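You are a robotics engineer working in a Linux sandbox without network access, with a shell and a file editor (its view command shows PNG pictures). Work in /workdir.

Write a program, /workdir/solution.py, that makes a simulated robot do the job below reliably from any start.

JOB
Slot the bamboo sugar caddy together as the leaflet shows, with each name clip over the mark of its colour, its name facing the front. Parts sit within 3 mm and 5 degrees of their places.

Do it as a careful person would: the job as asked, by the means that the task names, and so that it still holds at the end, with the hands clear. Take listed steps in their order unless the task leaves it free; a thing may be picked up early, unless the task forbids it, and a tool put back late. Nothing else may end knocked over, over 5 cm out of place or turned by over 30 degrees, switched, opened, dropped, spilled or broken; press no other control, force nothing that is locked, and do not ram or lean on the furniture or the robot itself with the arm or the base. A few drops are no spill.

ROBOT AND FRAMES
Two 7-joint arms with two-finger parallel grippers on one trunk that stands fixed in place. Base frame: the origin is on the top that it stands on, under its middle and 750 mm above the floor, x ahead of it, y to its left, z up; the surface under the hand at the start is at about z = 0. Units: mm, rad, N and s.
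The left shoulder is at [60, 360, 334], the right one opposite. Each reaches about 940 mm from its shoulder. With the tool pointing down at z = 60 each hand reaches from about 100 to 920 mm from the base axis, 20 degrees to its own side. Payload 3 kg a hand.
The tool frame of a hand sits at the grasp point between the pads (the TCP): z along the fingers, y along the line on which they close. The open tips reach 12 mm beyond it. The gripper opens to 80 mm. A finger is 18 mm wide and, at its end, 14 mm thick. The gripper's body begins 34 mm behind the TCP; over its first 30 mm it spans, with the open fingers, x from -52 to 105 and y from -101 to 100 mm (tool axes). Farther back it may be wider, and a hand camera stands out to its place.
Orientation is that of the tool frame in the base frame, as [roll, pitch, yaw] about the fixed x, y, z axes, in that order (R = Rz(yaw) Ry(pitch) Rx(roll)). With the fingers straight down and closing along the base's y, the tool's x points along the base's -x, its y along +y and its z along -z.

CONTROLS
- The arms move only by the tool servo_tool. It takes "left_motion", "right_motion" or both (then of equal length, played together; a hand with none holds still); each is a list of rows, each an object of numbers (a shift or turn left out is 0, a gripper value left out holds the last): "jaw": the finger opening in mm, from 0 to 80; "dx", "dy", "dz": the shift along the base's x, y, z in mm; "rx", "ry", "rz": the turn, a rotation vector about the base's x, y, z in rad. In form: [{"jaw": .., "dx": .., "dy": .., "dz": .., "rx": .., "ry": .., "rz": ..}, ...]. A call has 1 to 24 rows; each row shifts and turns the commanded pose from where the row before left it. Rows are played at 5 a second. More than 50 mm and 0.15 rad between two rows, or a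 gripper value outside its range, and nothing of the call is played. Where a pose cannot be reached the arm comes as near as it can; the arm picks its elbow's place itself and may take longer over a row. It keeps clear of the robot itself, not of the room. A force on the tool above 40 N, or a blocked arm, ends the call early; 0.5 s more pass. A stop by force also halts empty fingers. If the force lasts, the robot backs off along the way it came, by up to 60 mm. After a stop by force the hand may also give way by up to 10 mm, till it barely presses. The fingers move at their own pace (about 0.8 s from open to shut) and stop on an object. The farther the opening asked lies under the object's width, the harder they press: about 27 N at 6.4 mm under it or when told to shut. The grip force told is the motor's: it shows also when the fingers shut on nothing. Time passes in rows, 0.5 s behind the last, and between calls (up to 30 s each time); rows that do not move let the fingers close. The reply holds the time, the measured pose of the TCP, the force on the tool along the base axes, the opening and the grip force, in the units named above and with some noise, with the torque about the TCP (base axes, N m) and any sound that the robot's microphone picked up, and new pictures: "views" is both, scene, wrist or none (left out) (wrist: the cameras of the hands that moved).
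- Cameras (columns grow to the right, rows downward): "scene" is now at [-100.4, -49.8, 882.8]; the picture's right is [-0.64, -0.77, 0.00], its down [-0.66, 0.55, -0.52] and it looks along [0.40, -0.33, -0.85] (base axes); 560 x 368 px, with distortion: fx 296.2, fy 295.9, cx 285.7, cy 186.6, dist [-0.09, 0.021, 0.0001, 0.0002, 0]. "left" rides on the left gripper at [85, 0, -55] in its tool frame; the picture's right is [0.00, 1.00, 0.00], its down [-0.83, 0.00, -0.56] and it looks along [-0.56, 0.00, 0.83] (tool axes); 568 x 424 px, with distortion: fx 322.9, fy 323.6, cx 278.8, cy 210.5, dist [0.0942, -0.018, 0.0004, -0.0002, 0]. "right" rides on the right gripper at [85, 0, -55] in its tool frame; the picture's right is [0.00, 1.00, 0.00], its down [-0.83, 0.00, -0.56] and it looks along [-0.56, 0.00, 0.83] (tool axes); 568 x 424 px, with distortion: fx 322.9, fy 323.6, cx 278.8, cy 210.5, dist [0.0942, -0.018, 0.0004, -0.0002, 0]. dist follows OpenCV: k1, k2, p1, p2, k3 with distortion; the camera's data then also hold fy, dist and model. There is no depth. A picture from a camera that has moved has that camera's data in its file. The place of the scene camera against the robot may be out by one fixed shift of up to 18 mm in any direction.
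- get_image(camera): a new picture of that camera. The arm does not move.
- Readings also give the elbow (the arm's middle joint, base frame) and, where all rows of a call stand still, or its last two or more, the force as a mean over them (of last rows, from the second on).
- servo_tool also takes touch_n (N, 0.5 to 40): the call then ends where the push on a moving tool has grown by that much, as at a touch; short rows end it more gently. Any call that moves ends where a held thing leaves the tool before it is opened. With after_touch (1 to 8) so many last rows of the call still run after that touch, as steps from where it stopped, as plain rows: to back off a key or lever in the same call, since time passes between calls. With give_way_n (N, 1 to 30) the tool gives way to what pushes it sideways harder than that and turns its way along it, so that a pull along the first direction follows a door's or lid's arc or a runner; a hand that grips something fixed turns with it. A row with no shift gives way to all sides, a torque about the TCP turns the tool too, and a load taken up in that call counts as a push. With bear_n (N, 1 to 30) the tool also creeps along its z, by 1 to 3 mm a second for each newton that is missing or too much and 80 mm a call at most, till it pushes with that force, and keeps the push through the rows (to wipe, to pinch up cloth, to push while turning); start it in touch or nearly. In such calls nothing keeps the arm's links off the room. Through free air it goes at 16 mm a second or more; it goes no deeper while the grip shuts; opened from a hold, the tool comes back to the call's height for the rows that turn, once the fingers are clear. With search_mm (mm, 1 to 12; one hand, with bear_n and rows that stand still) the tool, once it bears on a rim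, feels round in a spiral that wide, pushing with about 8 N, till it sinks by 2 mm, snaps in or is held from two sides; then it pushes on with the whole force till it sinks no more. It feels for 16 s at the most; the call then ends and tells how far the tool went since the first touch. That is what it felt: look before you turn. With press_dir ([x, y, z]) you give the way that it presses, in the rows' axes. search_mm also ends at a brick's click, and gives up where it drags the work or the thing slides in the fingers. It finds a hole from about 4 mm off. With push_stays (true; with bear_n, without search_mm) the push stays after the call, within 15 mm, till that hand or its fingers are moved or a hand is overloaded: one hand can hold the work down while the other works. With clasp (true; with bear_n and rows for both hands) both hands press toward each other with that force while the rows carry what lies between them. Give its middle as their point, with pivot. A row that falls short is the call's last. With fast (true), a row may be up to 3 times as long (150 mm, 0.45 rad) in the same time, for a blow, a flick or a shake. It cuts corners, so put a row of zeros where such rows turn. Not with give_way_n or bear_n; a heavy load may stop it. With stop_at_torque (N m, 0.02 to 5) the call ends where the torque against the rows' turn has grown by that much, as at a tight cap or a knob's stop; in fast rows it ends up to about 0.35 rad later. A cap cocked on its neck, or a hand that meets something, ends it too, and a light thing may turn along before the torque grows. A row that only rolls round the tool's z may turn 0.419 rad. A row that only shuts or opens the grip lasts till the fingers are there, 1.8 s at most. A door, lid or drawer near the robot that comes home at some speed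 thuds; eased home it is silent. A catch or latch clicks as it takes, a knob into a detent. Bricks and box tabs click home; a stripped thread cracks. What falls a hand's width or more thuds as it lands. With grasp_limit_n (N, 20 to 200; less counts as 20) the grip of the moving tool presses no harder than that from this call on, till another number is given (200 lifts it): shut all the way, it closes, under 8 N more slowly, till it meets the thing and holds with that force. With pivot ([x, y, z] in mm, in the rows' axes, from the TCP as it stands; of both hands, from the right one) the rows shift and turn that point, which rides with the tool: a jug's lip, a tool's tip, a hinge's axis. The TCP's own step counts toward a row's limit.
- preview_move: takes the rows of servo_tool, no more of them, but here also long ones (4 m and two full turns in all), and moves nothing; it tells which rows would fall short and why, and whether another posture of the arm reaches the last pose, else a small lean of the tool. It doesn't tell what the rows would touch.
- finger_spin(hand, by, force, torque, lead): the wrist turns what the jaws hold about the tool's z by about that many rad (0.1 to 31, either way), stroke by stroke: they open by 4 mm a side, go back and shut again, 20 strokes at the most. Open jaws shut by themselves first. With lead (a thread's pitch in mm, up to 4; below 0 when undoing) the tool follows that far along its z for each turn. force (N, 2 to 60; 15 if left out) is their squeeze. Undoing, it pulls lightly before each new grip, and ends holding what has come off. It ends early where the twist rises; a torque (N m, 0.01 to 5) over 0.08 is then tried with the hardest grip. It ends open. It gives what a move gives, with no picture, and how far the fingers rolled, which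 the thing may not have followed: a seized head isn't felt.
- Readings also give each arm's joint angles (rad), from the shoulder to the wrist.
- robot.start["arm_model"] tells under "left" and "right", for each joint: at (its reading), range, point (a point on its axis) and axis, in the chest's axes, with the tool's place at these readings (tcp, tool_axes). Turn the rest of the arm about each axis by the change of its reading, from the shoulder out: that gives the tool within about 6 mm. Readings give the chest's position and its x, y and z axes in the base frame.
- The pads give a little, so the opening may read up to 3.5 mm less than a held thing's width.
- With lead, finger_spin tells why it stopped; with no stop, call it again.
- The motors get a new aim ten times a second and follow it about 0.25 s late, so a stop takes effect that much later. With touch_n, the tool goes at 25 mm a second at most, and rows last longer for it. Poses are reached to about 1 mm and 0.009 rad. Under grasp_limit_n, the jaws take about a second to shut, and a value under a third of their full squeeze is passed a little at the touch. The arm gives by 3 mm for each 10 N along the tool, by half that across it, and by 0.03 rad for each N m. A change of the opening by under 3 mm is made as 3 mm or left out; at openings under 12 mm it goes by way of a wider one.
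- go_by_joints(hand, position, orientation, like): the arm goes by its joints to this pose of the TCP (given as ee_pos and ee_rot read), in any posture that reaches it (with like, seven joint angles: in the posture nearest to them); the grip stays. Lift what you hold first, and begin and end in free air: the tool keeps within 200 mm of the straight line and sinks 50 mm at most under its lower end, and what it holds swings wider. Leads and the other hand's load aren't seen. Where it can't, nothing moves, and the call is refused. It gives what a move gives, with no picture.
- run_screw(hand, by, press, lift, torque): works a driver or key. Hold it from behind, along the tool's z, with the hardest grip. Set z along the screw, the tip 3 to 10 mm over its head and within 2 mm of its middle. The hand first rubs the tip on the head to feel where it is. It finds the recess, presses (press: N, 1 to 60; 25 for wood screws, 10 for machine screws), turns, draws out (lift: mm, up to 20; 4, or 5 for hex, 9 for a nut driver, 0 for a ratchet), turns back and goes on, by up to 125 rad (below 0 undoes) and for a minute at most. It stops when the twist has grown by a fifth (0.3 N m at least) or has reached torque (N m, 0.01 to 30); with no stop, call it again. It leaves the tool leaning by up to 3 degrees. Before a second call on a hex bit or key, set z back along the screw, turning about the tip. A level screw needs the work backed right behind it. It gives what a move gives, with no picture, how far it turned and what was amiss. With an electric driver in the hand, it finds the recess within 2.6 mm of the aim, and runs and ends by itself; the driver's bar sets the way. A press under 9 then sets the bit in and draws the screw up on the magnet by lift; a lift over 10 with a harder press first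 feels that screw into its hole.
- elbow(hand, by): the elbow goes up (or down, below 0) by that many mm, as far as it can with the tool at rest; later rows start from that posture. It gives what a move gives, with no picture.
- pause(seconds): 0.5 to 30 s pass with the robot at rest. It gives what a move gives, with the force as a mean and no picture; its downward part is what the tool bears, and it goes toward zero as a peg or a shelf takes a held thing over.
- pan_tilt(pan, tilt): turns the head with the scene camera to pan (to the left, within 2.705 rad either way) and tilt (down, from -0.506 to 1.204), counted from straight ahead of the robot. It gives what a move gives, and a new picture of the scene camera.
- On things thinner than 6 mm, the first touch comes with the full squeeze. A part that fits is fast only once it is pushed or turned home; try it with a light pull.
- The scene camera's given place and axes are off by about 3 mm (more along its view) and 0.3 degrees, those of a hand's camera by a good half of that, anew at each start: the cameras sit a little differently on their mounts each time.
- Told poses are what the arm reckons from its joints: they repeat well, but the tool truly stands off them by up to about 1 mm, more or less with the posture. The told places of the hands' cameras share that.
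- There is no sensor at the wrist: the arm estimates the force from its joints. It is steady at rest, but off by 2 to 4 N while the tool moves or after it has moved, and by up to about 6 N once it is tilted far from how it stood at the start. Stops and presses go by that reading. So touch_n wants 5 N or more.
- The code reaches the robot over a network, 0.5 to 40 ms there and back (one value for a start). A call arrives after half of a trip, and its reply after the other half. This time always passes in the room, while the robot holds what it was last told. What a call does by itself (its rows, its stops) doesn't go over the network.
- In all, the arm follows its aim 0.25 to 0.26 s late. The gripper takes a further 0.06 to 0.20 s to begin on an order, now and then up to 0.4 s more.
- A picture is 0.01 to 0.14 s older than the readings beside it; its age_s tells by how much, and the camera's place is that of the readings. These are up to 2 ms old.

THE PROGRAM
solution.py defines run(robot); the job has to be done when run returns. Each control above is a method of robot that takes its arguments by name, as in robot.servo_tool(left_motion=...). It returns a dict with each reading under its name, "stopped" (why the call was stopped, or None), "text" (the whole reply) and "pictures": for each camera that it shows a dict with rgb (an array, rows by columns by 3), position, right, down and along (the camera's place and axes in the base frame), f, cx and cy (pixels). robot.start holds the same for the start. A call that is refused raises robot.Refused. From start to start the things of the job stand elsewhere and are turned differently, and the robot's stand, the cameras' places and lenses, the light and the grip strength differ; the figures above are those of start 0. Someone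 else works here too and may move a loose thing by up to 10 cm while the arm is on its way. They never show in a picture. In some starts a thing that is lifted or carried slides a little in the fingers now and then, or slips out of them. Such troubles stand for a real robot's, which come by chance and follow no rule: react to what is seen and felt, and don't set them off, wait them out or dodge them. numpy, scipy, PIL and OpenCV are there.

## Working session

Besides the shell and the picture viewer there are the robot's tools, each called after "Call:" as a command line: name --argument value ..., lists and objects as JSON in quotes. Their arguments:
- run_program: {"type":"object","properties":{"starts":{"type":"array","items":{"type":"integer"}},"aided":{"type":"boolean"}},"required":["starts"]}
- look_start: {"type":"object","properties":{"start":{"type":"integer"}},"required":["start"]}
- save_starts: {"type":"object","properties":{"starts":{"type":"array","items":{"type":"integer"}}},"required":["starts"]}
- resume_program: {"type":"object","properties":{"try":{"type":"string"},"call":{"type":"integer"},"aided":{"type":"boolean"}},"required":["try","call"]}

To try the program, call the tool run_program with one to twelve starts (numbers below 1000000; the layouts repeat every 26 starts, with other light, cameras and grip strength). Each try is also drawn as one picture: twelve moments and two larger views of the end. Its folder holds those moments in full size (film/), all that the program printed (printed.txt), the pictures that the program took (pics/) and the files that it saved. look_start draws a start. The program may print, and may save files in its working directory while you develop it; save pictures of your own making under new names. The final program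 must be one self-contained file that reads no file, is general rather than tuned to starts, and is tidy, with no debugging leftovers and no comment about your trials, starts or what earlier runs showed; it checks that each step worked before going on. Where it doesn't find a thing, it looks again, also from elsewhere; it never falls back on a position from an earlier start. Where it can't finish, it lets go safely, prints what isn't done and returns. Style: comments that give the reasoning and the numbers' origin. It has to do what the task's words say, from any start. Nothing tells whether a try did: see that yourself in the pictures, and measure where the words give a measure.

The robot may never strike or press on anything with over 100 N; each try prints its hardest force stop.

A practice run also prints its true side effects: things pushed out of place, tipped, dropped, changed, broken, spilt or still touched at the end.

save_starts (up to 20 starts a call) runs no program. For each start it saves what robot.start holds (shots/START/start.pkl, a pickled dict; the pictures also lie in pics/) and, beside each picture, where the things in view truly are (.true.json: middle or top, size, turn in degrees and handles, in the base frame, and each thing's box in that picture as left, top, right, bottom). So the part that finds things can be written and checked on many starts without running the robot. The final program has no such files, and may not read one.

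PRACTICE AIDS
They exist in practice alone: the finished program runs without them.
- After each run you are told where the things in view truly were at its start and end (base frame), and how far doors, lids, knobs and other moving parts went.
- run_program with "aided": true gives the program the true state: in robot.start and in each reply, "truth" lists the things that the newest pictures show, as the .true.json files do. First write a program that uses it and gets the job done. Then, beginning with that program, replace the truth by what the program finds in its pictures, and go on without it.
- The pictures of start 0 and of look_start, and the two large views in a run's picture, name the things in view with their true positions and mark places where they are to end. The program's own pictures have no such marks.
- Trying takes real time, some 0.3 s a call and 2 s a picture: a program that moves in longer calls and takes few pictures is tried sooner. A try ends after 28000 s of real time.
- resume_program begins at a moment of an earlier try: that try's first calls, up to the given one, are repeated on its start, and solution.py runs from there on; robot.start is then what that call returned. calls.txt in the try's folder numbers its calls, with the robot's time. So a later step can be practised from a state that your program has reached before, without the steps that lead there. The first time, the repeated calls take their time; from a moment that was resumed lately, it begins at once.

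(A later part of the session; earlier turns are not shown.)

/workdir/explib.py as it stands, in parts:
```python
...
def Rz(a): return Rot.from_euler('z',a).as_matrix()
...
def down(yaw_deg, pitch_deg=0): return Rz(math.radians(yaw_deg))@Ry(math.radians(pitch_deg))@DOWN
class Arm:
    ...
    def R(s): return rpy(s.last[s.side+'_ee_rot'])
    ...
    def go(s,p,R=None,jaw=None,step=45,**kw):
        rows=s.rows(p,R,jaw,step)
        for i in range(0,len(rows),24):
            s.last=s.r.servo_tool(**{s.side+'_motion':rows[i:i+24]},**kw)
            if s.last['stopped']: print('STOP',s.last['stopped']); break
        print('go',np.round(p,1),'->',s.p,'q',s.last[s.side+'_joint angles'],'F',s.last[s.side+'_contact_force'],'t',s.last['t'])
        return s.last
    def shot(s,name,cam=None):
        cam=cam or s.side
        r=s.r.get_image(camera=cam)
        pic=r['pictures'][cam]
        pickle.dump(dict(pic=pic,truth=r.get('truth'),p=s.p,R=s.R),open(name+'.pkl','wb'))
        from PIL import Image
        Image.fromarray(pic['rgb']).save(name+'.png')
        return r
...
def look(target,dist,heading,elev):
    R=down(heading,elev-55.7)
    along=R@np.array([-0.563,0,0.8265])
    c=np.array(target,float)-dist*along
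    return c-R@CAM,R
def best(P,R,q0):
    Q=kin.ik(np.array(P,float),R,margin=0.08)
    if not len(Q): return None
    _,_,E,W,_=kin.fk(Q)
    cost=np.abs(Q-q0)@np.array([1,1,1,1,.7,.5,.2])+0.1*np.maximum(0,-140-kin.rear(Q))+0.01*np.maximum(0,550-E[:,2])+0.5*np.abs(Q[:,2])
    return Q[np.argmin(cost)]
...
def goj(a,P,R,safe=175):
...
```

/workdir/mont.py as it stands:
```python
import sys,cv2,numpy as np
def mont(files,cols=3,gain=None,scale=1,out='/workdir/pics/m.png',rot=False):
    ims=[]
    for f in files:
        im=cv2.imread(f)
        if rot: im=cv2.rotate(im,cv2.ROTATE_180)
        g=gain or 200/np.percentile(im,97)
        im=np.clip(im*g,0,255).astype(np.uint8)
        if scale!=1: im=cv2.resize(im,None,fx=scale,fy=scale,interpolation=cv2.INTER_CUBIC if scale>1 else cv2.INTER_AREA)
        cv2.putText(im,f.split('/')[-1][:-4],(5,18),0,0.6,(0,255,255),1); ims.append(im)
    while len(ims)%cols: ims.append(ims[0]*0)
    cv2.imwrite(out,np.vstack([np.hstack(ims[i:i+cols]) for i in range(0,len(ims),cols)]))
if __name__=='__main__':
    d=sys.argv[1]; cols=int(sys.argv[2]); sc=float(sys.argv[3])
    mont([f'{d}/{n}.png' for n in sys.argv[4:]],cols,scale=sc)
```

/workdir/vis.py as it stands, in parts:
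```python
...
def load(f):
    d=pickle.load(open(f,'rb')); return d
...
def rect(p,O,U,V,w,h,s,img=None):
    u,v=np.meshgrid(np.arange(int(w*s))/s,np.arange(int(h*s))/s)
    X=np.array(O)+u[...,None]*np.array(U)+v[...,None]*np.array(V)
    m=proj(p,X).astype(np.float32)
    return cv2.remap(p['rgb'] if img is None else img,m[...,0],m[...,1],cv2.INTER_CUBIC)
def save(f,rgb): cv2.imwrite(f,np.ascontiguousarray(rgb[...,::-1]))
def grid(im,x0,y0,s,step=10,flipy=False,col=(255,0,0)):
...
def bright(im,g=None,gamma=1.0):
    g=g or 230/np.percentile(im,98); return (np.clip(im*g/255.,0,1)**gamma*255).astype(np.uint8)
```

View /workdir/pics/m.png

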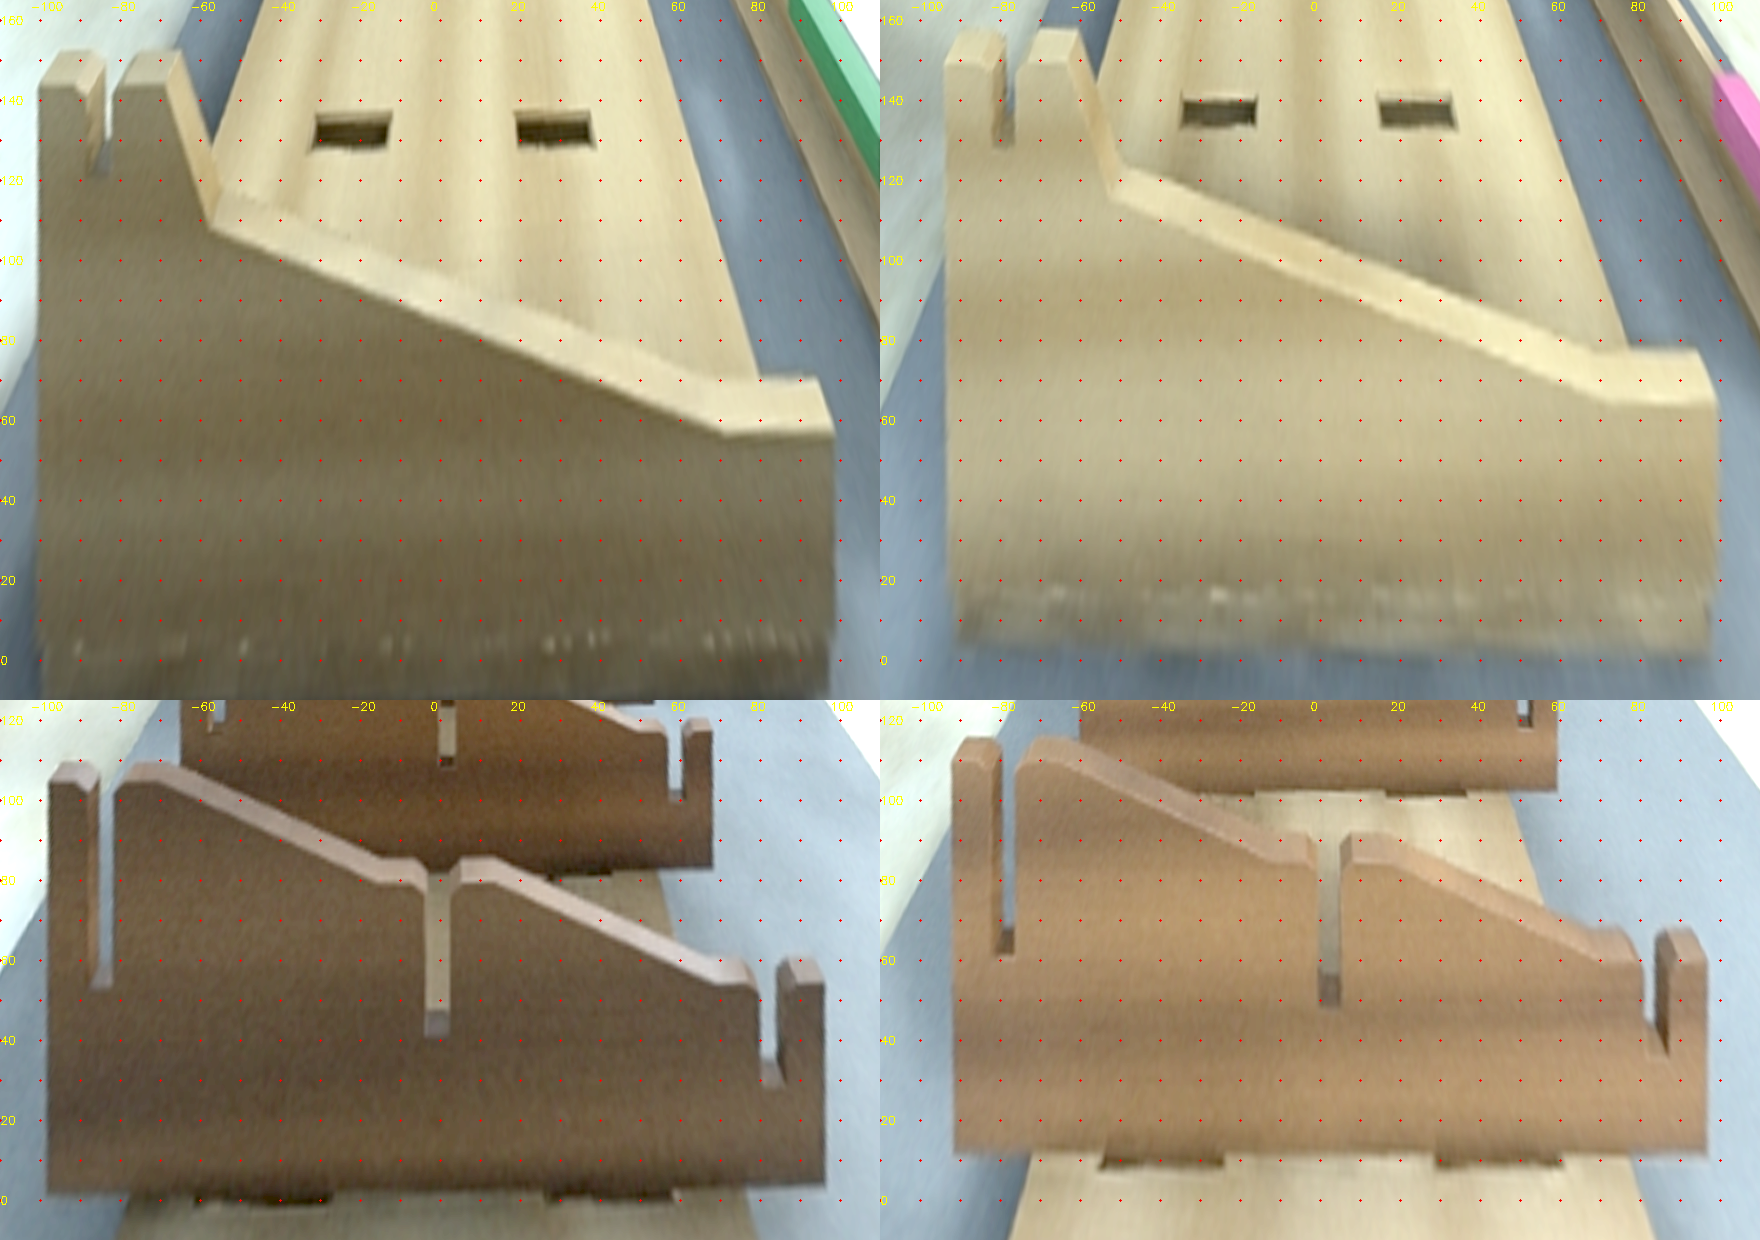

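```bash
cd /workdir; cat >> explib.py <<'E'
M=np.diag([1.,-1,1])
def gol(a,P,R):
    q0=np.array(a.last['left_joint angles']); q=best(M@P,M@R@M,q0)
    if q is None: print('NO IK',P); return False
    print('gol',np.round(P),np.round(q,2))
    a.last=a.r.go_by_joints(hand='left',position=[float(v) for v in P],orientation=[float(v) for v in Rot.from_matrix(R).as_euler('xyz')],like=[float(v) for v in q])
    print('   ->',a.last['left_ee_pos'],a.last['left_joint angles'],a.last['t'],a.last['stopped'])
def settle(a): a.last=a.r.pause(seconds=0.5)
E
cat > solution.py <<'E'
import sys; sys.path.insert(0,'/workdir')
from explib import *
def run(robot):
    a=Arm(robot,'right')
    l=Arm(robot,'left'); l.go([500,200,350],down(0)); a.last=l.last
    T=np.array([450,-280,260.])
    goj(a,T,down(0))
    gol(a,*look(T+[-10,0,50],330,-90,0))
    settle(a); a.shot('h0','left')
    a.go(T,down(90)); settle(a); a.shot('h90','left')
    a.go(T,down(90),jaw=5); a.go(T,down(90),jaw=5); settle(a); a.shot('h90c','left');a.shot('own5')
    a.go(T,down(0),jaw=30);  a.go(T,down(-90)); settle(a); a.shot('hm90','left');a.shot('own30')
    a.go(T,down(0)); a.go(T,down(90)); a.go(T+[0,0,50],down(90,-90));settle(a); a.shot('hb','left')
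    a.go(T+[0,0,50],down(90,-50),jaw=80);settle(a); a.shot('hb2','left')
E
```

```text
(no output)
```

Call:
run_program --starts '[12]'

```text
start 12: the program ran to its end; ended at 36 s after 26 calls; force stops 0; side effects: none; picture: runs/006_start12/film.png
truly, at the start (base frame, mm): caddy base middle [363.0, -469.0, 84.0], turned 88.0 degrees; stepped fin middle [364.0, -739.0, 71.0], turned 178.0 degrees; stepped fin middle [366.0, -674.0, 71.0], turned 178.0 degrees; low cross wall middle [517.0, -184.0, 38.0], turned 88.0 degrees; middle cross wall middle [367.0, -179.0, 51.0], turned 88.0 degrees; high cross wall middle [287.0, -177.0, 63.0], turned 88.0 degrees; header sign middle [447.0, -182.0, 40.0], turned 88.0 degrees; name clip middle [528.0, -459.0, 39.0], turned 88.0 degrees; name clip middle [524.0, -599.0, 39.0], turned 88.0 degrees; name clip middle [530.0, -389.0, 39.0], turned 88.0 degrees; name clip middle [526.0, -529.0, 39.0], turned 88.0 degrees; wall holder middle [402.0, -180.0, 17.0], turned 88.0 degrees; long grey board middle [393.0, -470.0, 4.0], turned 88.0 degrees; clip rail middle [527.0, -494.0, 28.0], turned 88.0 degrees
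truly, at the end (base frame, mm): caddy base middle [363.0, -469.0, 84.0], turned 88.0 degrees; stepped fin middle [362.0, -804.0, 71.0], turned 178.0 degrees; stepped fin middle [364.0, -739.0, 71.0], turned 178.0 degrees; stepped fin middle [366.0, -674.0, 71.0], turned 178.0 degrees; low cross wall middle [517.0, -184.0, 38.0], turned 88.0 degrees; middle cross wall middle [367.0, -179.0, 51.0], turned 88.0 degrees; high cross wall middle [287.0, -177.0, 63.0], turned 88.0 degrees; header sign middle [447.0, -182.0, 40.0], turned 88.0 degrees; name clip middle [528.0, -459.0, 39.0], turned 88.0 degrees; name clip middle [524.0, -599.0, 39.0], turned 88.0 degrees; name clip middle [530.0, -389.0, 39.0], turned 88.0 degrees; name clip middle [526.0, -529.0, 39.0], turned 88.0 degrees; wall holder middle [402.0, -180.0, 17.0], turned 88.0 degrees; long grey board middle [393.0, -470.0, 4.0], turned 88.0 degrees; clip rail middle [527.0, -494.0, 28.0], turned 88.0 degrees
go [500 200 350] -> [500.3 200.2 350.2] q [0.452, -0.253, -0.098, 2.3, -0.028, 1.091, 0.368] F [0.1, 0.0, 0.7] t 1.9
goj [ 450. -280.  260.] q [ 0.07 -0.36  0.13  2.65  0.06  0.85  0.16] rear -243.0 minz 248.0 minx 212.0
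   -> [ 450.6 -279.8  259.8] [0.07, -0.354, 0.134, 2.644, 0.058, 0.852, 0.157] 3.7 None
gol [440. -43. 349.] [ 0.88 -0.16 -0.18  2.38  1.36  0.68 -1.91]
   -> [440.1, -43.5, 349.0] [0.902, -0.155, -0.197, 2.381, 1.36, 0.677, -1.908] 7.4 None
go [ 450. -280.  260.] -> [ 450.2 -279.8  260. ] q [0.309, -0.354, -0.106, 2.646, -0.051, 0.852, -1.33] F [-0.1, 0.5, -0.4] t 11.5
go [ 450. -280.  260.] -> [ 450.2 -279.9  259.8] q [0.309, -0.354, -0.108, 2.646, -0.051, 0.852, -1.332] F [-0.1, 1.0, -0.4] t 13.9
go [ 450. -280.  260.] -> [ 449.7 -280.5  259.9] q [0.307, -0.358, -0.108, 2.648, -0.051, 0.853, -1.332] F [-0.1, 1.4, -0.3] t 14.7
go [ 450. -280.  260.] -> [ 449.9 -280.5  259.9] q [0.07, -0.36, 0.134, 2.649, 0.059, 0.85, 0.161] F [0.3, -0.3, 0.4] t 18.9
go [ 450. -280.  260.] -> [ 449.7 -280.4  260.9] q [-0.173, -0.382, 0.379, 2.642, 0.182, 0.867, 1.637] F [0.1, 0.1, -1.0] t 21.8
go [ 450. -280.  260.] -> [ 449.5 -280.2  259.2] q [0.077, -0.358, 0.127, 2.651, 0.059, 0.848, 0.15] F [0.2, 0.6, -0.6] t 26.1
go [ 450. -280.  260.] -> [ 449.1 -280.   260.2] q [0.316, -0.36, -0.115, 2.649, -0.051, 0.85, -1.323] F [-0.1, -0.5, -1.5] t 29.1
go [ 450. -280.  310.] -> [ 451.3 -280.3  310.8] q [0.688, -0.035, -1.04, 2.546, 1.262, 1.742, -2.555] F [-0.5, 0.5, -0.9] t 32.1
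go [ 450. -280.  310.] -> [ 449.7 -280.6  309.9] q [0.522, -0.435, -0.625, 2.62, 0.726, 1.07, -2.047] F [-1.1, 1.0, -1.2] t 34.7
```

```bash
cd /workdir; python3 -c "
from vis import *
from explib import *
out=[]
s=2.4
for n,U,x0 in (('h0',0,-130),('h90c',1,-130),('hm90',1,-130),('h90',1,-130),('hb',2,-130)):
    d=load(f'runs/006_start12/{n}.pkl'); p=d['pic']; R=d['R']; P=d['p']
    if U<2: im=rect(p,P+x0*R[:,U]-170*R[:,2],R[:,U],R[:,2],260,200,s); out.append(grid(bright(im,gamma=0.8),x0,-170,s))
    else: im=rect(p,P+x0*R[:,1]-80*R[:,0]-34*R[:,2],R[:,1],R[:,0],260,200,s); out.append(grid(bright(im,gamma=0.8),x0,-80,s))
im=load(f'runs/006_start12/own5.pkl')['pic']['rgb']; out.append(cv2.resize(im,out[0].shape[1::-1]))
save('pics/m.png',np.vstack([np.hstack(out[:3]),np.hstack(out[3:])]))
"
```

```text
(no output)
```

View /workdir/pics/m.png

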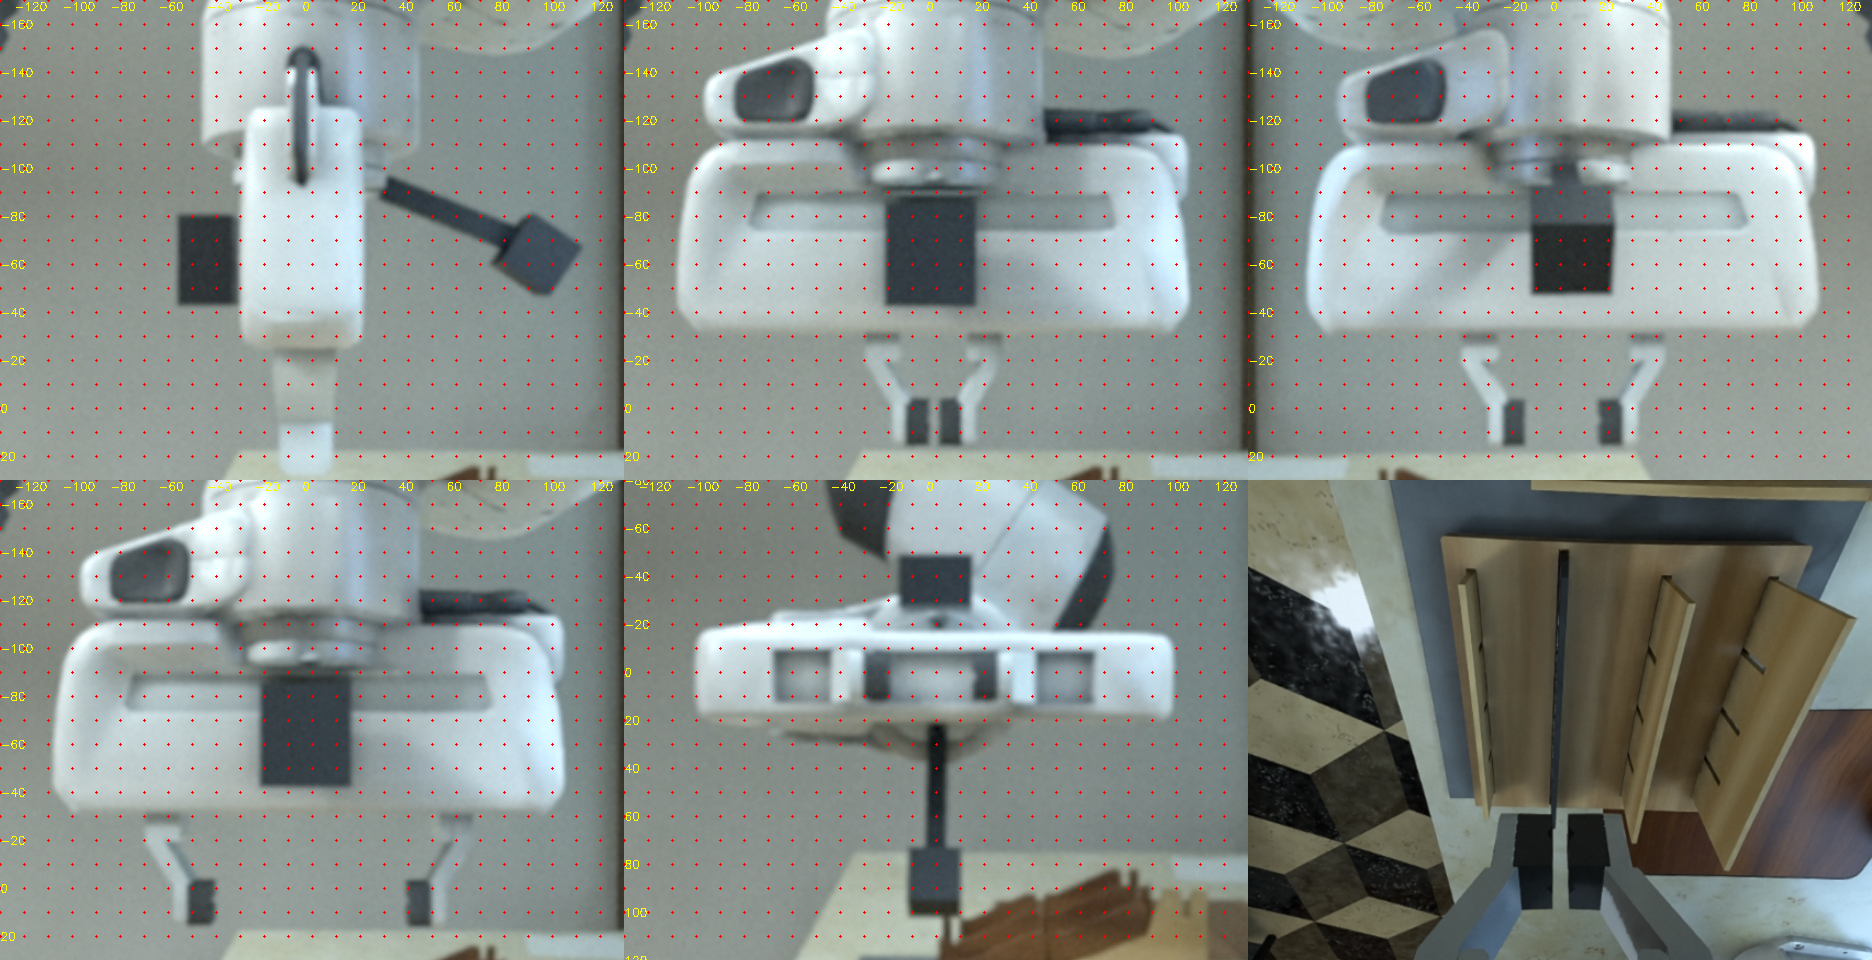

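```bash
cd /workdir; cat >> explib.py <<'E'
def jaw(a,w,**kw):
    a.last=a.r.servo_tool(right_motion=[{'jaw':float(w)},{},{}],**kw); print('jaw',w,a.last['right_gripper_width'],a.last['right_grasp_force'],a.last['right_contact_force'],a.last['stopped'])
E
cat > solution.py <<'E'
import sys; sys.path.insert(0,'/workdir')
from explib import *
def run(robot):
    a=Arm(robot,'right')
    l=Arm(robot,'left'); l.go([500,200,350],down(0)); a.last=l.last
    T=np.array([450,-300,330.])
    goj(a,T,down(0))
    gol(a,*look(T+[0,0,-35],215,-90,0))
    K=Rz(math.radians(-2)); O=np.array([362.9,-468.9,0])
    def w(x,y,z): return O+K@np.array([x,y,z])
    parts=[('fin',w(10,-270,96),-2),('high',w(-86,290,109),88),('mid',w(-6,290,84),88),('low',w(144,290,59),88),('sign',w(74,290,63),88),('clip',w(165,15,48),88)]
    for n,P,h in parts:
        print('=====',n)
        goj(a,P*[1,1,0]+[0,0,250],down(h)); 
        a.go(P+[0,0,40],down(h),jaw=30); settle(a); a.shot(n+'_pre')
        a.go(P,down(h),step=10); a.go(P,down(h)); a.shot(n+'_at'); jaw(a,0); a.shot(n+'_held'); print(a.last['text'])
        for dz in (5,10,15,20,30): a.go(P+[0,0,dz],down(h),step=5)
        a.go(P*[1,1,0]+[0,0,290],down(h)); settle(a); a.shot(n+'_up')
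        TT=T+([0,70,-25] if n=='clip' else 0)
        a.go(TT,down(0)); settle(a); a.shot(n+'_L','left'); a.shot(n+'_own')
        a.go(TT,down(45)); settle(a); a.shot(n+'_L45','left')
        if n=='clip':
            a.go(TT+[0,-30,0],down(90)); settle(a); a.shot(n+'_L90','left')
        a.go(P*[1,1,0]+[0,0,290],down(h)); a.go(P+[0,0,35],down(h)); a.go(P+[0,0,35],down(h))
        a.go(P+[0,0,-2],down(h),step=4,touch_n=8); print(a.last['text'])
        jaw(a,30); a.go(P*[1,1,0]+[0,0,250],down(h))
E
```

```text
(no output)
```

Call:
run_program --starts '[12]'

```text
start 12: the program ran to its end; ended at 208 s after 194 calls; force stops 14, the hardest at 58 N; side effects: none; picture: runs/007_start12/film.png
truly, at the start (base frame, mm): caddy base middle [363.0, -469.0, 84.0], turned 88.0 degrees; stepped fin middle [364.0, -739.0, 71.0], turned 178.0 degrees; stepped fin middle [366.0, -674.0, 71.0], turned 178.0 degrees; low cross wall middle [517.0, -184.0, 38.0], turned 88.0 degrees; middle cross wall middle [367.0, -179.0, 51.0], turned 88.0 degrees; high cross wall middle [287.0, -177.0, 63.0], turned 88.0 degrees; header sign middle [447.0, -182.0, 40.0], turned 88.0 degrees; name clip middle [528.0, -459.0, 39.0], turned 88.0 degrees; name clip middle [524.0, -599.0, 39.0], turned 88.0 degrees; name clip middle [530.0, -389.0, 39.0], turned 88.0 degrees; name clip middle [526.0, -529.0, 39.0], turned 88.0 degrees; wall holder middle [402.0, -180.0, 17.0], turned 88.0 degrees; long grey board middle [393.0, -470.0, 4.0], turned 88.0 degrees; clip rail middle [527.0, -494.0, 28.0], turned 88.0 degrees
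truly, at the end (base frame, mm): caddy base middle [363.0, -469.0, 84.0], turned 88.0 degrees; stepped fin middle [362.0, -804.0, 71.0], turned 178.0 degrees; stepped fin middle [364.0, -739.0, 71.0], turned 178.0 degrees; stepped fin middle [366.0, -674.0, 71.0], turned 178.0 degrees; low cross wall middle [517.0, -184.0, 38.0], turned 88.0 degrees; middle cross wall middle [367.0, -179.0, 51.0], turned 88.0 degrees; high cross wall middle [287.0, -177.0, 63.0], turned 88.0 degrees; header sign middle [425.0, -326.0, 77.0], turned 76.0 degrees; name clip middle [528.0, -459.0, 39.0], turned 88.0 degrees; name clip middle [524.0, -599.0, 39.0], turned 88.0 degrees; name clip middle [530.0, -390.0, 39.0], turned 88.0 degrees; name clip middle [526.0, -529.0, 39.0], turned 88.0 degrees; wall holder middle [402.0, -180.0, 17.0], turned 88.0 degrees; clip rail middle [527.0, -494.0, 28.0], turned 88.0 degrees; long grey board middle [393.0, -470.0, 4.0], turned 88.0 degrees; fin holder middle [364.0, -739.0, 17.0], turned 88.0 degrees
33, 0.675, -1.044] F [-0.3, 1.2, -2.3] t 183.9
go [ 528.3 -459.7  290. ] -> [ 528.4 -460.   290.1] q [-1.972, 0.604, 1.866, 2.323, -0.649, 1.112, -1.262] F [-0.4, -0.2, -1.3] t 185.4
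go [ 450. -230.  305.] -> [ 448.8 -229.5  305.3] q [-2.129, 0.483, 2.485, 2.532, -0.332, 1.035, 0.59] F [0.0, 0.7, -1.0] t 189.3
go [ 450. -230.  305.] -> [ 450.2 -230.1  305.3] q [-1.979, 0.548, 2.346, 2.527, -0.44, 1.059, -0.105] F [-0.2, 0.2, -0.3] t 192.4
go [ 450. -260.  305.] -> [ 450.3 -260.   304.2] q [-1.885, 0.693, 2.208, 2.536, -0.595, 1.14, -0.838] F [-0.2, 1.0, -1.4] t 195.4
go [ 528.3 -459.7  290. ] -> [ 528.6 -459.1  289.6] q [-1.925, 0.681, 1.845, 2.313, -0.73, 1.162, -1.21] F [0.2, 0.3, -0.8] t 198.8
go [ 528.3 -459.7   83. ] -> [ 527.7 -459.6   82.9] q [-1.424, 0.707, 1.114, 2.379, -1.07, 0.726, -1.021] F [-0.3, 0.2, -0.3] t 201.1
go [ 528.3 -459.7   83. ] -> [ 528.5 -460.3   82.7] q [-1.422, 0.709, 1.112, 2.375, -1.068, 0.728, -1.023] F [-0.5, -0.2, -0.6] t 201.8
STOP stopped in row 10 (right hand): the force on the tool changed by as much as was asked; the commanded pose now lies on the row's line, as far along as the tool got
go [ 528.3 -459.7   46. ] -> [ 528.4 -459.4   47.9] q [-1.339, 0.773, 1.004, 2.346, -1.168, 0.693, -0.97] F [0.0, 1.8, 0.0] t 204.7
t: 204.7
left_ee_pos: [501.9, -112.9, 213.6]
left_ee_rot: [2.946, 0.772, 1.452]
left_contact_force: [0.7, -0.8, -0.6]
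left_moment: [-0.06, -0.05, -0.01]
left_gripper_width: 69.8
left_grasp_force: 0.0
left_joint angles: [0.904, 0.318, -0.096, 2.086, 1.496, 0.438, -2.112]
left_elbow: [175.8, 226.0, 609.1]
right_ee_pos: [528.4, -459.4, 47.9]
right_ee_rot: [3.141, 0.002, -1.6]
right_contact_force: [0.0, 1.8, 0.0]
right_moment: [-0.27, 0.15, 0.01]
right_gripper_width: 11.0
right_grasp_force: 31.0
right_joint angles: [-1.339, 0.773, 1.004, 2.346, -1.168, 0.693, -0.97]
right_elbow: [186.1, -590.0, 528.9]
right joints allow a turn about the tool's z of: [4.538, -2.618]
chest position: [0.1, 0.1, 333.9]
chest axes: [[1.0, 0.0, 0.0], [0.0, 1.0, 0.0], [0.0, 0.0, 1.0]]
head pan, tilt: [-0.621, 0.92]
hardest press of base, trunk or arm so far: 100 N
stops so far: 17, the hardest at 58 N
stopped in row 10 (right hand): the force on the tool changed by as much as was asked; the commanded pose now lies on the row's line, as far along as the tool got
jaw 30 30.0 0.0 [0.1, 1.6, -0.6] None
go [ 528.3 -459.7  250. ] -> [ 528.3 -460.   250.1] q [-1.888, 0.625, 1.744, 2.363, -0.735, 1.035, -1.211] F [-0.3, -0.2, -0.6] t 207.6
```

```bash
cd /workdir/runs/007_start12; grep -E "^(=====|STOP|go|jaw|   ->|hardest|REF|NO)" printed.txt | cut -c1-175 | sed 's/; the commanded.*//' | awk '/=====/{n++} n==1||n==2||n==5' | sed 's/ q \[[^]]*\]//' | head -120; grep hardest printed.txt | uniq
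```

```text
===== fin
goj [ 363. -739.  250.] rear -94.0 minz 238.0 minx 255.0
   -> [ 363.3 -739.9  250.2] [-0.96, -0.075, 0.063, 2.384, 0.01, 0.831, -0.867] 9.6 None
go [ 363.5 -739.1  136. ] -> [ 364.  -738.1  135.8] F [0.0, 1.3, -1.2] t 10.8
go [ 363.5 -739.1   96. ] -> [ 363.3 -739.1   95.8] F [0.7, 0.2, 0.5] t 13.3
go [ 363.5 -739.1   96. ] -> [ 363.2 -739.2   95.8] F [0.6, 0.6, -0.2] t 14.0
jaw 0 4.8 31.0 [0.6, 0.0, 0.0] None
go [ 363.5 -739.1  101. ] -> [ 363.3 -739.1  101.1] F [0.2, 0.4, -0.7] t 16.9
go [ 363.5 -739.1  106. ] -> [ 364.  -738.9  105.7] F [-0.1, 0.7, -1.1] t 17.6
go [ 363.5 -739.1  111. ] -> [ 363.4 -739.   111.6] F [-0.5, 0.8, -1.8] t 18.5
go [ 363.5 -739.1  116. ] -> [ 363.4 -738.7  115.8] F [1.1, -0.2, -1.5] t 19.2
go [ 363.5 -739.1  126. ] -> [ 363.5 -739.9  125.4] F [0.3, 0.8, -1.2] t 20.3
go [ 363.5 -739.1  290. ] -> [ 363.2 -738.6  290.5] F [-0.2, 0.6, -1.9] t 21.6
go [ 450. -300.  330.] -> [ 449.4 -299.9  330. ] F [-0.9, -0.6, -2.1] t 25.3
go [ 450. -300.  330.] -> [ 450.5 -299.9  330.2] F [0.3, 0.5, -1.7] t 28.4
go [ 363.5 -739.1  290. ] -> [ 364.7 -738.3  290.5] F [0.3, 0.1, -0.5] t 32.9
go [ 363.5 -739.1  131. ] -> [ 363.3 -738.5  131.2] F [0.5, 0.7, -0.5] t 34.3
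go [ 363.5 -739.1  131. ] -> [ 363.  -740.3  130.7] F [0.6, 0.5, -0.2] t 35.8
go [ 363.5 -739.1   94. ] -> [ 363.  -739.8   95.8] F [-0.7, 1.0, 4.1] t 38.3
jaw 30 29.8 0.0 [-0.8, 0.3, -0.2] None
go [ 363.5 -739.1  250. ] -> [ 362.9 -738.4  247.4] F [-1.3, 1.1, -1.6] t 41.5
===== high
goj [ 287. -176.  250.] rear -144.0 minz 235.0 minx 182.0
REFUSED it found no way there; nothing moved
go [ 287.1 -176.1  149. ] -> [ 318.2 -404.1  188.9] F [-0.2, -0.3, -0.9] t 44.3
go [ 287.1 -176.1  109. ] -> [ 318.1 -404.   188.8] F [0.2, 0.3, -0.9] t 46.9
go [ 287.1 -176.1  109. ] -> [ 318.1 -404.   188.8] F [0.2, 0.3, -0.9] t 47.6
jaw 0 0.0 24.3 [0.2, 0.2, -0.9] None
go [ 287.1 -176.1  114. ] -> [ 318.1 -404.   188.7] F [0.2, 0.2, -0.9] t 51.7
go [ 287.1 -176.1  119. ] -> [ 318.1 -404.   188.7] F [0.2, 0.2, -0.8] t 53.9
go [ 287.1 -176.1  124. ] -> [ 318.1 -404.   188.7] F [0.1, 0.3, -0.8] t 55.3
go [ 287.1 -176.1  129. ] -> [ 318.1 -404.   188.7] F [0.2, 0.3, -0.9] t 56.7
go [ 287.1 -176.1  139. ] -> [ 318.1 -404.   188.7] F [0.1, 0.3, -0.9] t 58.2
go [ 287.1 -176.1  290. ] -> [ 318.1 -404.   188.7] F [0.1, 0.3, -0.9] t 58.9
go [ 450. -300.  330.] -> [ 438.  -309.   317.7] F [-0.2, 1.1, -0.7] t 62.2
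go [ 450. -300.  330.] -> [ 450.3 -299.7  330.4] F [0.3, 1.2, -1.4] t 65.1
STOP stopped in row 6 (right hand): the arm was blocked (upper arm on something outside)
go [ 287.1 -176.1  290. ] -> [ 328.4 -202.7  295.5] F [-6.3, -0.3, 1.0] t 69.5
STOP stopped in row 3 (right hand): the arm was blocked (upper arm on something outside)
go [ 287.1 -176.1  144. ] -> [ 333.2 -198.5  262.4] F [-0.5, 1.1, -0.9] t 71.3
STOP stopped in row 3 (left hand): the force on the tool passed its limit at 46 N (the readings are from after the stop) (hand on the other arm)
go [ 287.1 -176.1  144. ] -> [ 324.1 -192.4  229.9] F [0.7, 0.4, -0.8] t 72.2
STOP stopped in row 4 (right hand): the force on the tool changed by as much as was asked (hand on the other arm)
go [ 287.1 -176.1  107. ] -> [ 322.9 -191.9  225.5] F [-0.1, 0.4, 0.5] t 73.5
hardest press of base, trunk or arm so far: 100 N
jaw 30 30.0 0.1 [0.1, 0.7, -0.1] None
STOP stopped in row 2 (right hand): the arm was blocked (hand on the other arm)
go [ 287.1 -176.1  250. ] -> [ 313.5 -190.2  231.4] F [-0.1, 0.3, -0.7] t 75.9
===== sign
goj [ 447. -182.  250.] rear 26.0 minz 232.0 minx 342.0
   -> [ 447.2 -181.7  249.9] [-1.531, 0.606, 1.979, 2.534, -0.672, 0.991, -0.6] 140.2 None
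STOP stopped in row 4 (left hand): the force on the tool passed its limit at 40 N (the readings are from after the stop)
go [ 447.  -181.7  103. ] -> [ 449.6 -179.1  161.2] F [-0.3, 0.4, -0.9] t 141.5
go [ 447.  -181.7   63. ] -> [ 447.2 -181.9   62. ] F [0.3, 0.6, -0.8] t 145.2
go [ 447.  -181.7   63. ] -> [ 446.4 -181.5   63.2] F [-0.7, 0.1, -1.4] t 145.9
jaw 0 4.5 30.7 [0.8, 0.2, -0.9] None
hardest press of base, trunk or arm so far: 100 N
go [ 447.  -181.7   68. ] -> [ 446.9 -181.4   68. ] F [0.8, 0.0, -0.7] t 148.6
go [ 447.  -181.7   73. ] -> [ 447.1 -181.6   72.7] F [0.4, -0.1, -1.3] t 149.5
go [ 447.  -181.7   78. ] -> [ 446.2 -182.3   78.4] F [-0.8, 1.3, -2.0] t 150.4
go [ 447.  -181.7   83. ] -> [ 447.1 -180.7   82.7] F [0.3, -0.5, -0.8] t 151.1
go [ 447.  -181.7   93. ] -> [ 447.9 -182.3   93.3] F [0.2, 0.6, -1.4] t 152.3
go [ 447.  -181.7  290. ] -> [ 443.4 -182.3  285.3] F [-7.1, 0.4, -7.9] t 153.8
STOP stopped in row 8 (right hand): the held thing left the tool
go [ 450. -300.  330.] -> [ 450.3 -250.5  315.8] F [-0.1, 0.7, -0.7] t 156.9
go [ 450. -300.  330.] -> [ 449.8 -299.9  329.8] F [0.3, 0.0, -1.9] t 159.2
go [ 447.  -181.7  290. ] -> [ 446.6 -182.1  290.3] F [0.6, -0.4, -0.1] t 162.1
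go [ 447.  -181.7   98. ] -> [ 447.  -181.6   98.2] F [0.0, 0.8, 1.3] t 163.6
go [ 447.  -181.7   98. ] -> [ 447.1 -181.8   98.2] F [0.1, 0.6, 1.1] t 164.3
go [ 447.  -181.7   61. ] -> [ 447.8 -181.3   60.8] F [-0.4, 0.4, -0.2] t 166.8
hardest press of base, trunk or arm so far: 100 N
jaw 30 30.0 0.1 [-0.3, 0.3, -0.3] None
go [ 447.  -181.7  250. ] -> [ 445.7 -181.9  250.2] F [0.2, -0.8, -0.7] t 169.9
hardest press of base, trunk or arm so far: 100 N
stops so far: 3, the hardest at 46 N
hardest press of base, trunk or arm so far: 100 N
stops so far: 7, the hardest at 46 N
hardest press of base, trunk or arm so far: 100 N
stops so far: 10, the hardest at 58 N
hardest press of base, trunk or arm so far: 100 N
stops so far: 13, the hardest at 58 N
hardest press of base, trunk or arm so far: 100 N
stops so far: 16, the hardest at 58 N
hardest press of base, trunk or arm so far: 100 N
stops so far: 17, the hardest at 58 N
hardest press of base, trunk or arm so far: 100 N
stops so far: 17, the hardest at 58 N
hardest press of base, trunk or arm so far: 100 N
stops so far: 17, the hardest at 58 N
hardest press of base, trunk or arm so far: 100 N
stops so far: 17, the hardest at 58 N
```

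```bash
cd /workdir; python3 mont.py runs/007_start12 3 1 fin_L high_L mid_L low_L sign_L clip_L fin_own high_own clip_own
```

```text
(no output)
```

View /workdir/pics/m.png

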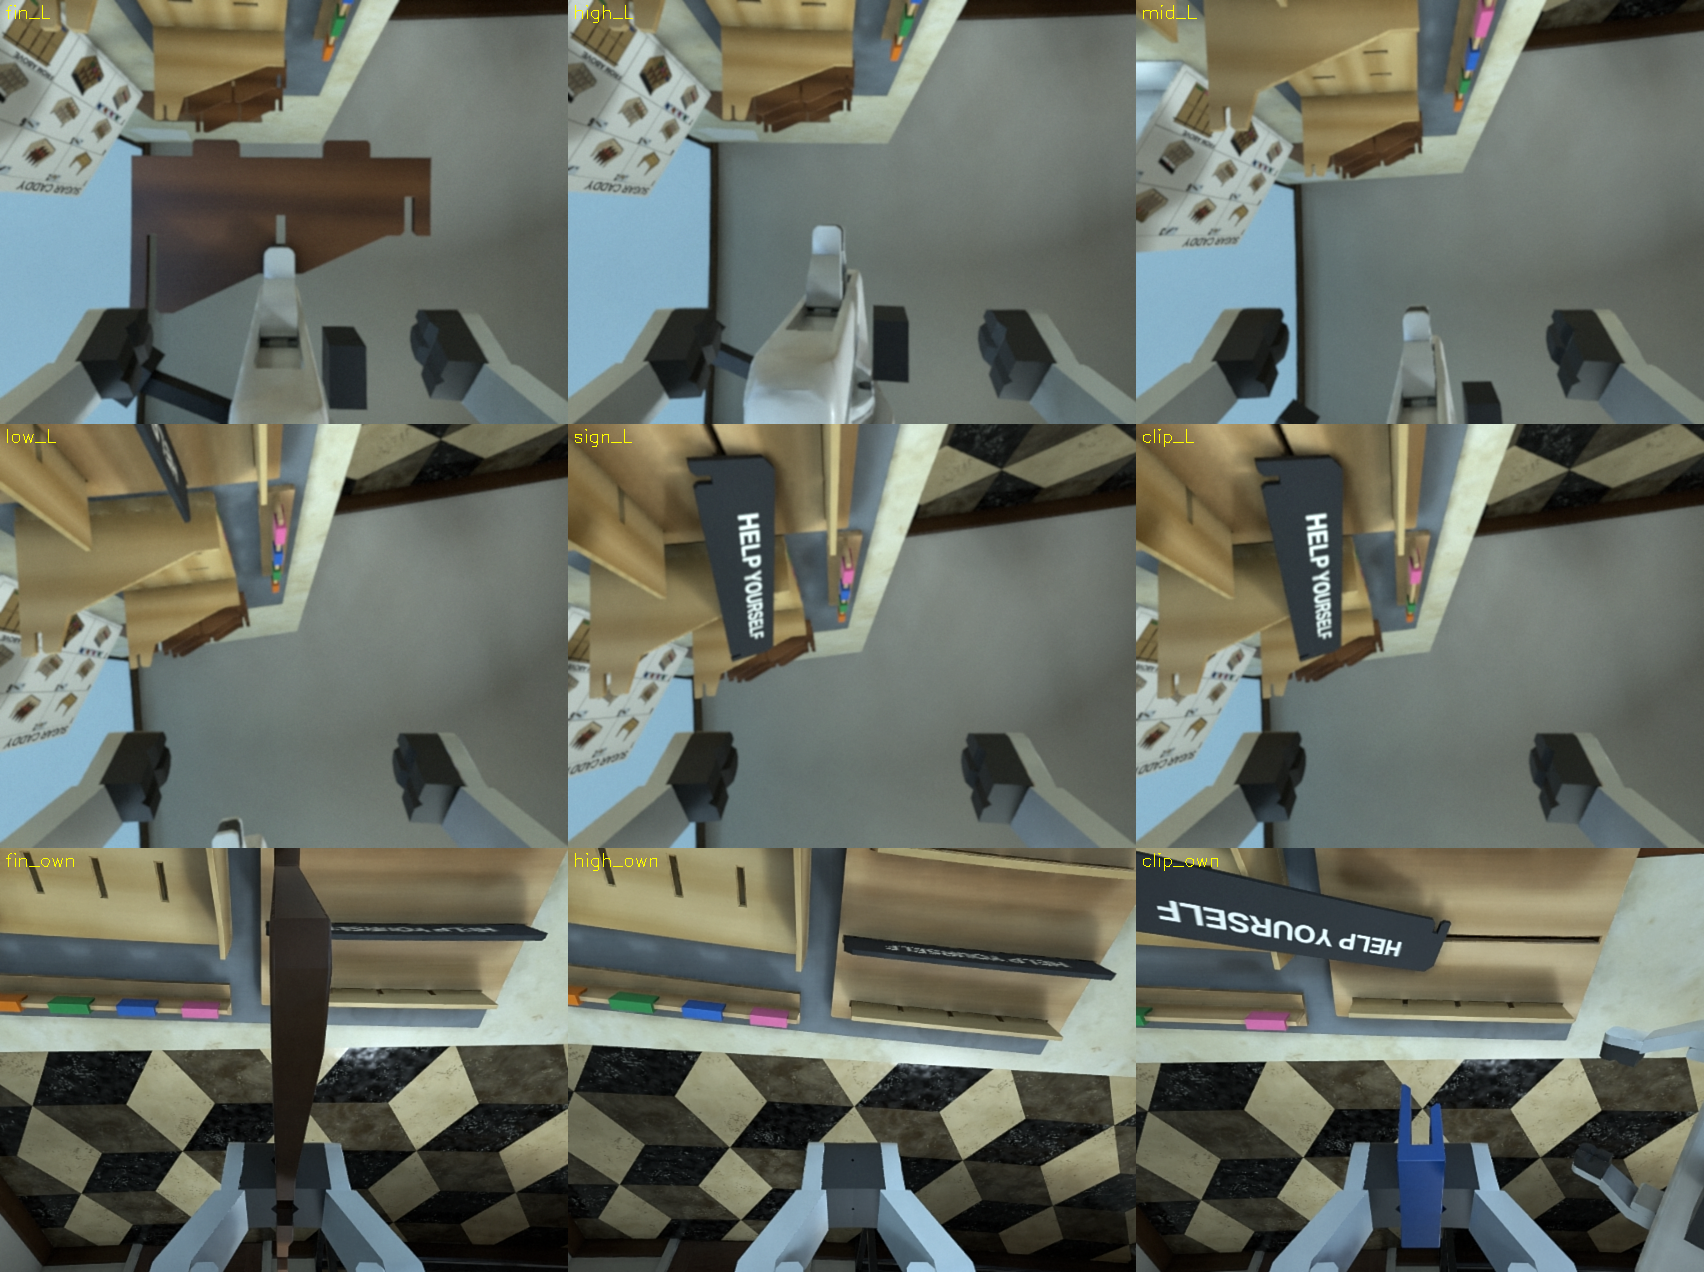

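```bash
cd /workdir; cat >> explib.py <<'E'
class Cmd(Arm):
    """keeps the commanded pose"""
    def sync(s,P=None,R=None): s.cp=s.p if P is None else np.array(P,float); s.cR=s.R if R is None else R
    def go(s,p,R=None,jaw=None,step=45,still=0,**kw):
        R=s.cR if R is None else R
        d=np.array(p,float)-s.cp; rv=Rot.from_matrix(R@s.cR.T).as_rotvec()
        n=max(1,int(math.ceil(max(np.linalg.norm(d)/step,np.linalg.norm(rv)/0.14))))
        row={k:float(v) for k,v in dict(dx=d[0]/n,dy=d[1]/n,dz=d[2]/n,rx=rv[0]/n,ry=rv[1]/n,rz=rv[2]/n).items()}
        if jaw is not None: row['jaw']=float(jaw)
        s.last=s.r.servo_tool(right_motion=[row]*n+[{}]*still,**kw)
        s.cp=np.array(p,float); s.cR=R
        print('go',np.round(p,1),'err',np.round(s.p-s.cp,1),np.round(Rot.from_matrix(s.R@R.T).as_rotvec()*1000),'q',s.last['right_joint angles'],'F',s.last['right_contact_force'],'t',s.last['t'],(s.last['stopped'] or '')[:90])
        if s.last['stopped']:
            s.sync()
            if 'asked' not in s.last['stopped']: raise SystemExit
    def j(s,P,R):
        if not goj(s,np.array(P,float),R) or s.last['stopped']: raise SystemExit
        s.sync(P,R); print('    err',np.round(s.p-s.cp,1),np.round(Rot.from_matrix(s.R@R.T).as_rotvec()*1000))
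E
cat > solution.py <<'E'
import sys; sys.path.insert(0,'/workdir')
from explib import *
def run(robot):
    a=Cmd(robot,'right')
    l=Arm(robot,'left'); l.go([500,250,350],down(0)); a.last=l.last
    T=np.array([600,-100,380.])
    a.j([500,-300,330],down(0))
    gol(a,*look(T+[0,0,-35],235,-90,0))
    K=Rz(math.radians(-2)); O=np.array([362.9,-468.9,0])
    def w(x,y,z): return O+K@np.array([x,y,z])
    parts=[('high',w(-86,319,109),88,20),('mid',w(-6,319,84),88,0),('low',w(144,319,59),88,0),('sign',w(74,290,63),88,0)]
    for n,P,h,t in parts:
        print('=====',n); R=down(h,t)
        a.j(P*[1,1,0]+[0,0,230],R); settle(a); print(a.p-a.cp)
        a.go(P+[0,0,40],R,jaw=30,still=2); a.shot(n+'_pre')
        a.go(P,R,step=10,still=2); a.shot(n+'_at'); jaw(a,0); a.shot(n+'_held')
        for dz in (5,10,15,20,30): a.go(P+[0,0,dz],R,step=5,still=2)
        a.go(P*[1,1,0]+[0,0,270],R,still=2); a.shot(n+'_up')
        a.j([500,-300,330],down(45,t))
        a.j(T+[29*(n!='sign'),0,0],down(0,t)); settle(a); a.shot(n+'_L','left'); a.shot(n+'_own')
        a.j([500,-300,330],down(45,t))
        a.j(P*[1,1,0]+[0,0,270],R); a.go(P+[0,0,35],R,still=2)
        a.go(P+[0,0,-2],R,step=4,touch_n=8)
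        jaw(a,30); a.go(P*[1,1,0]+[0,0,230],R)
    print(a.last['text'])
E
```

```text
(no output)
```

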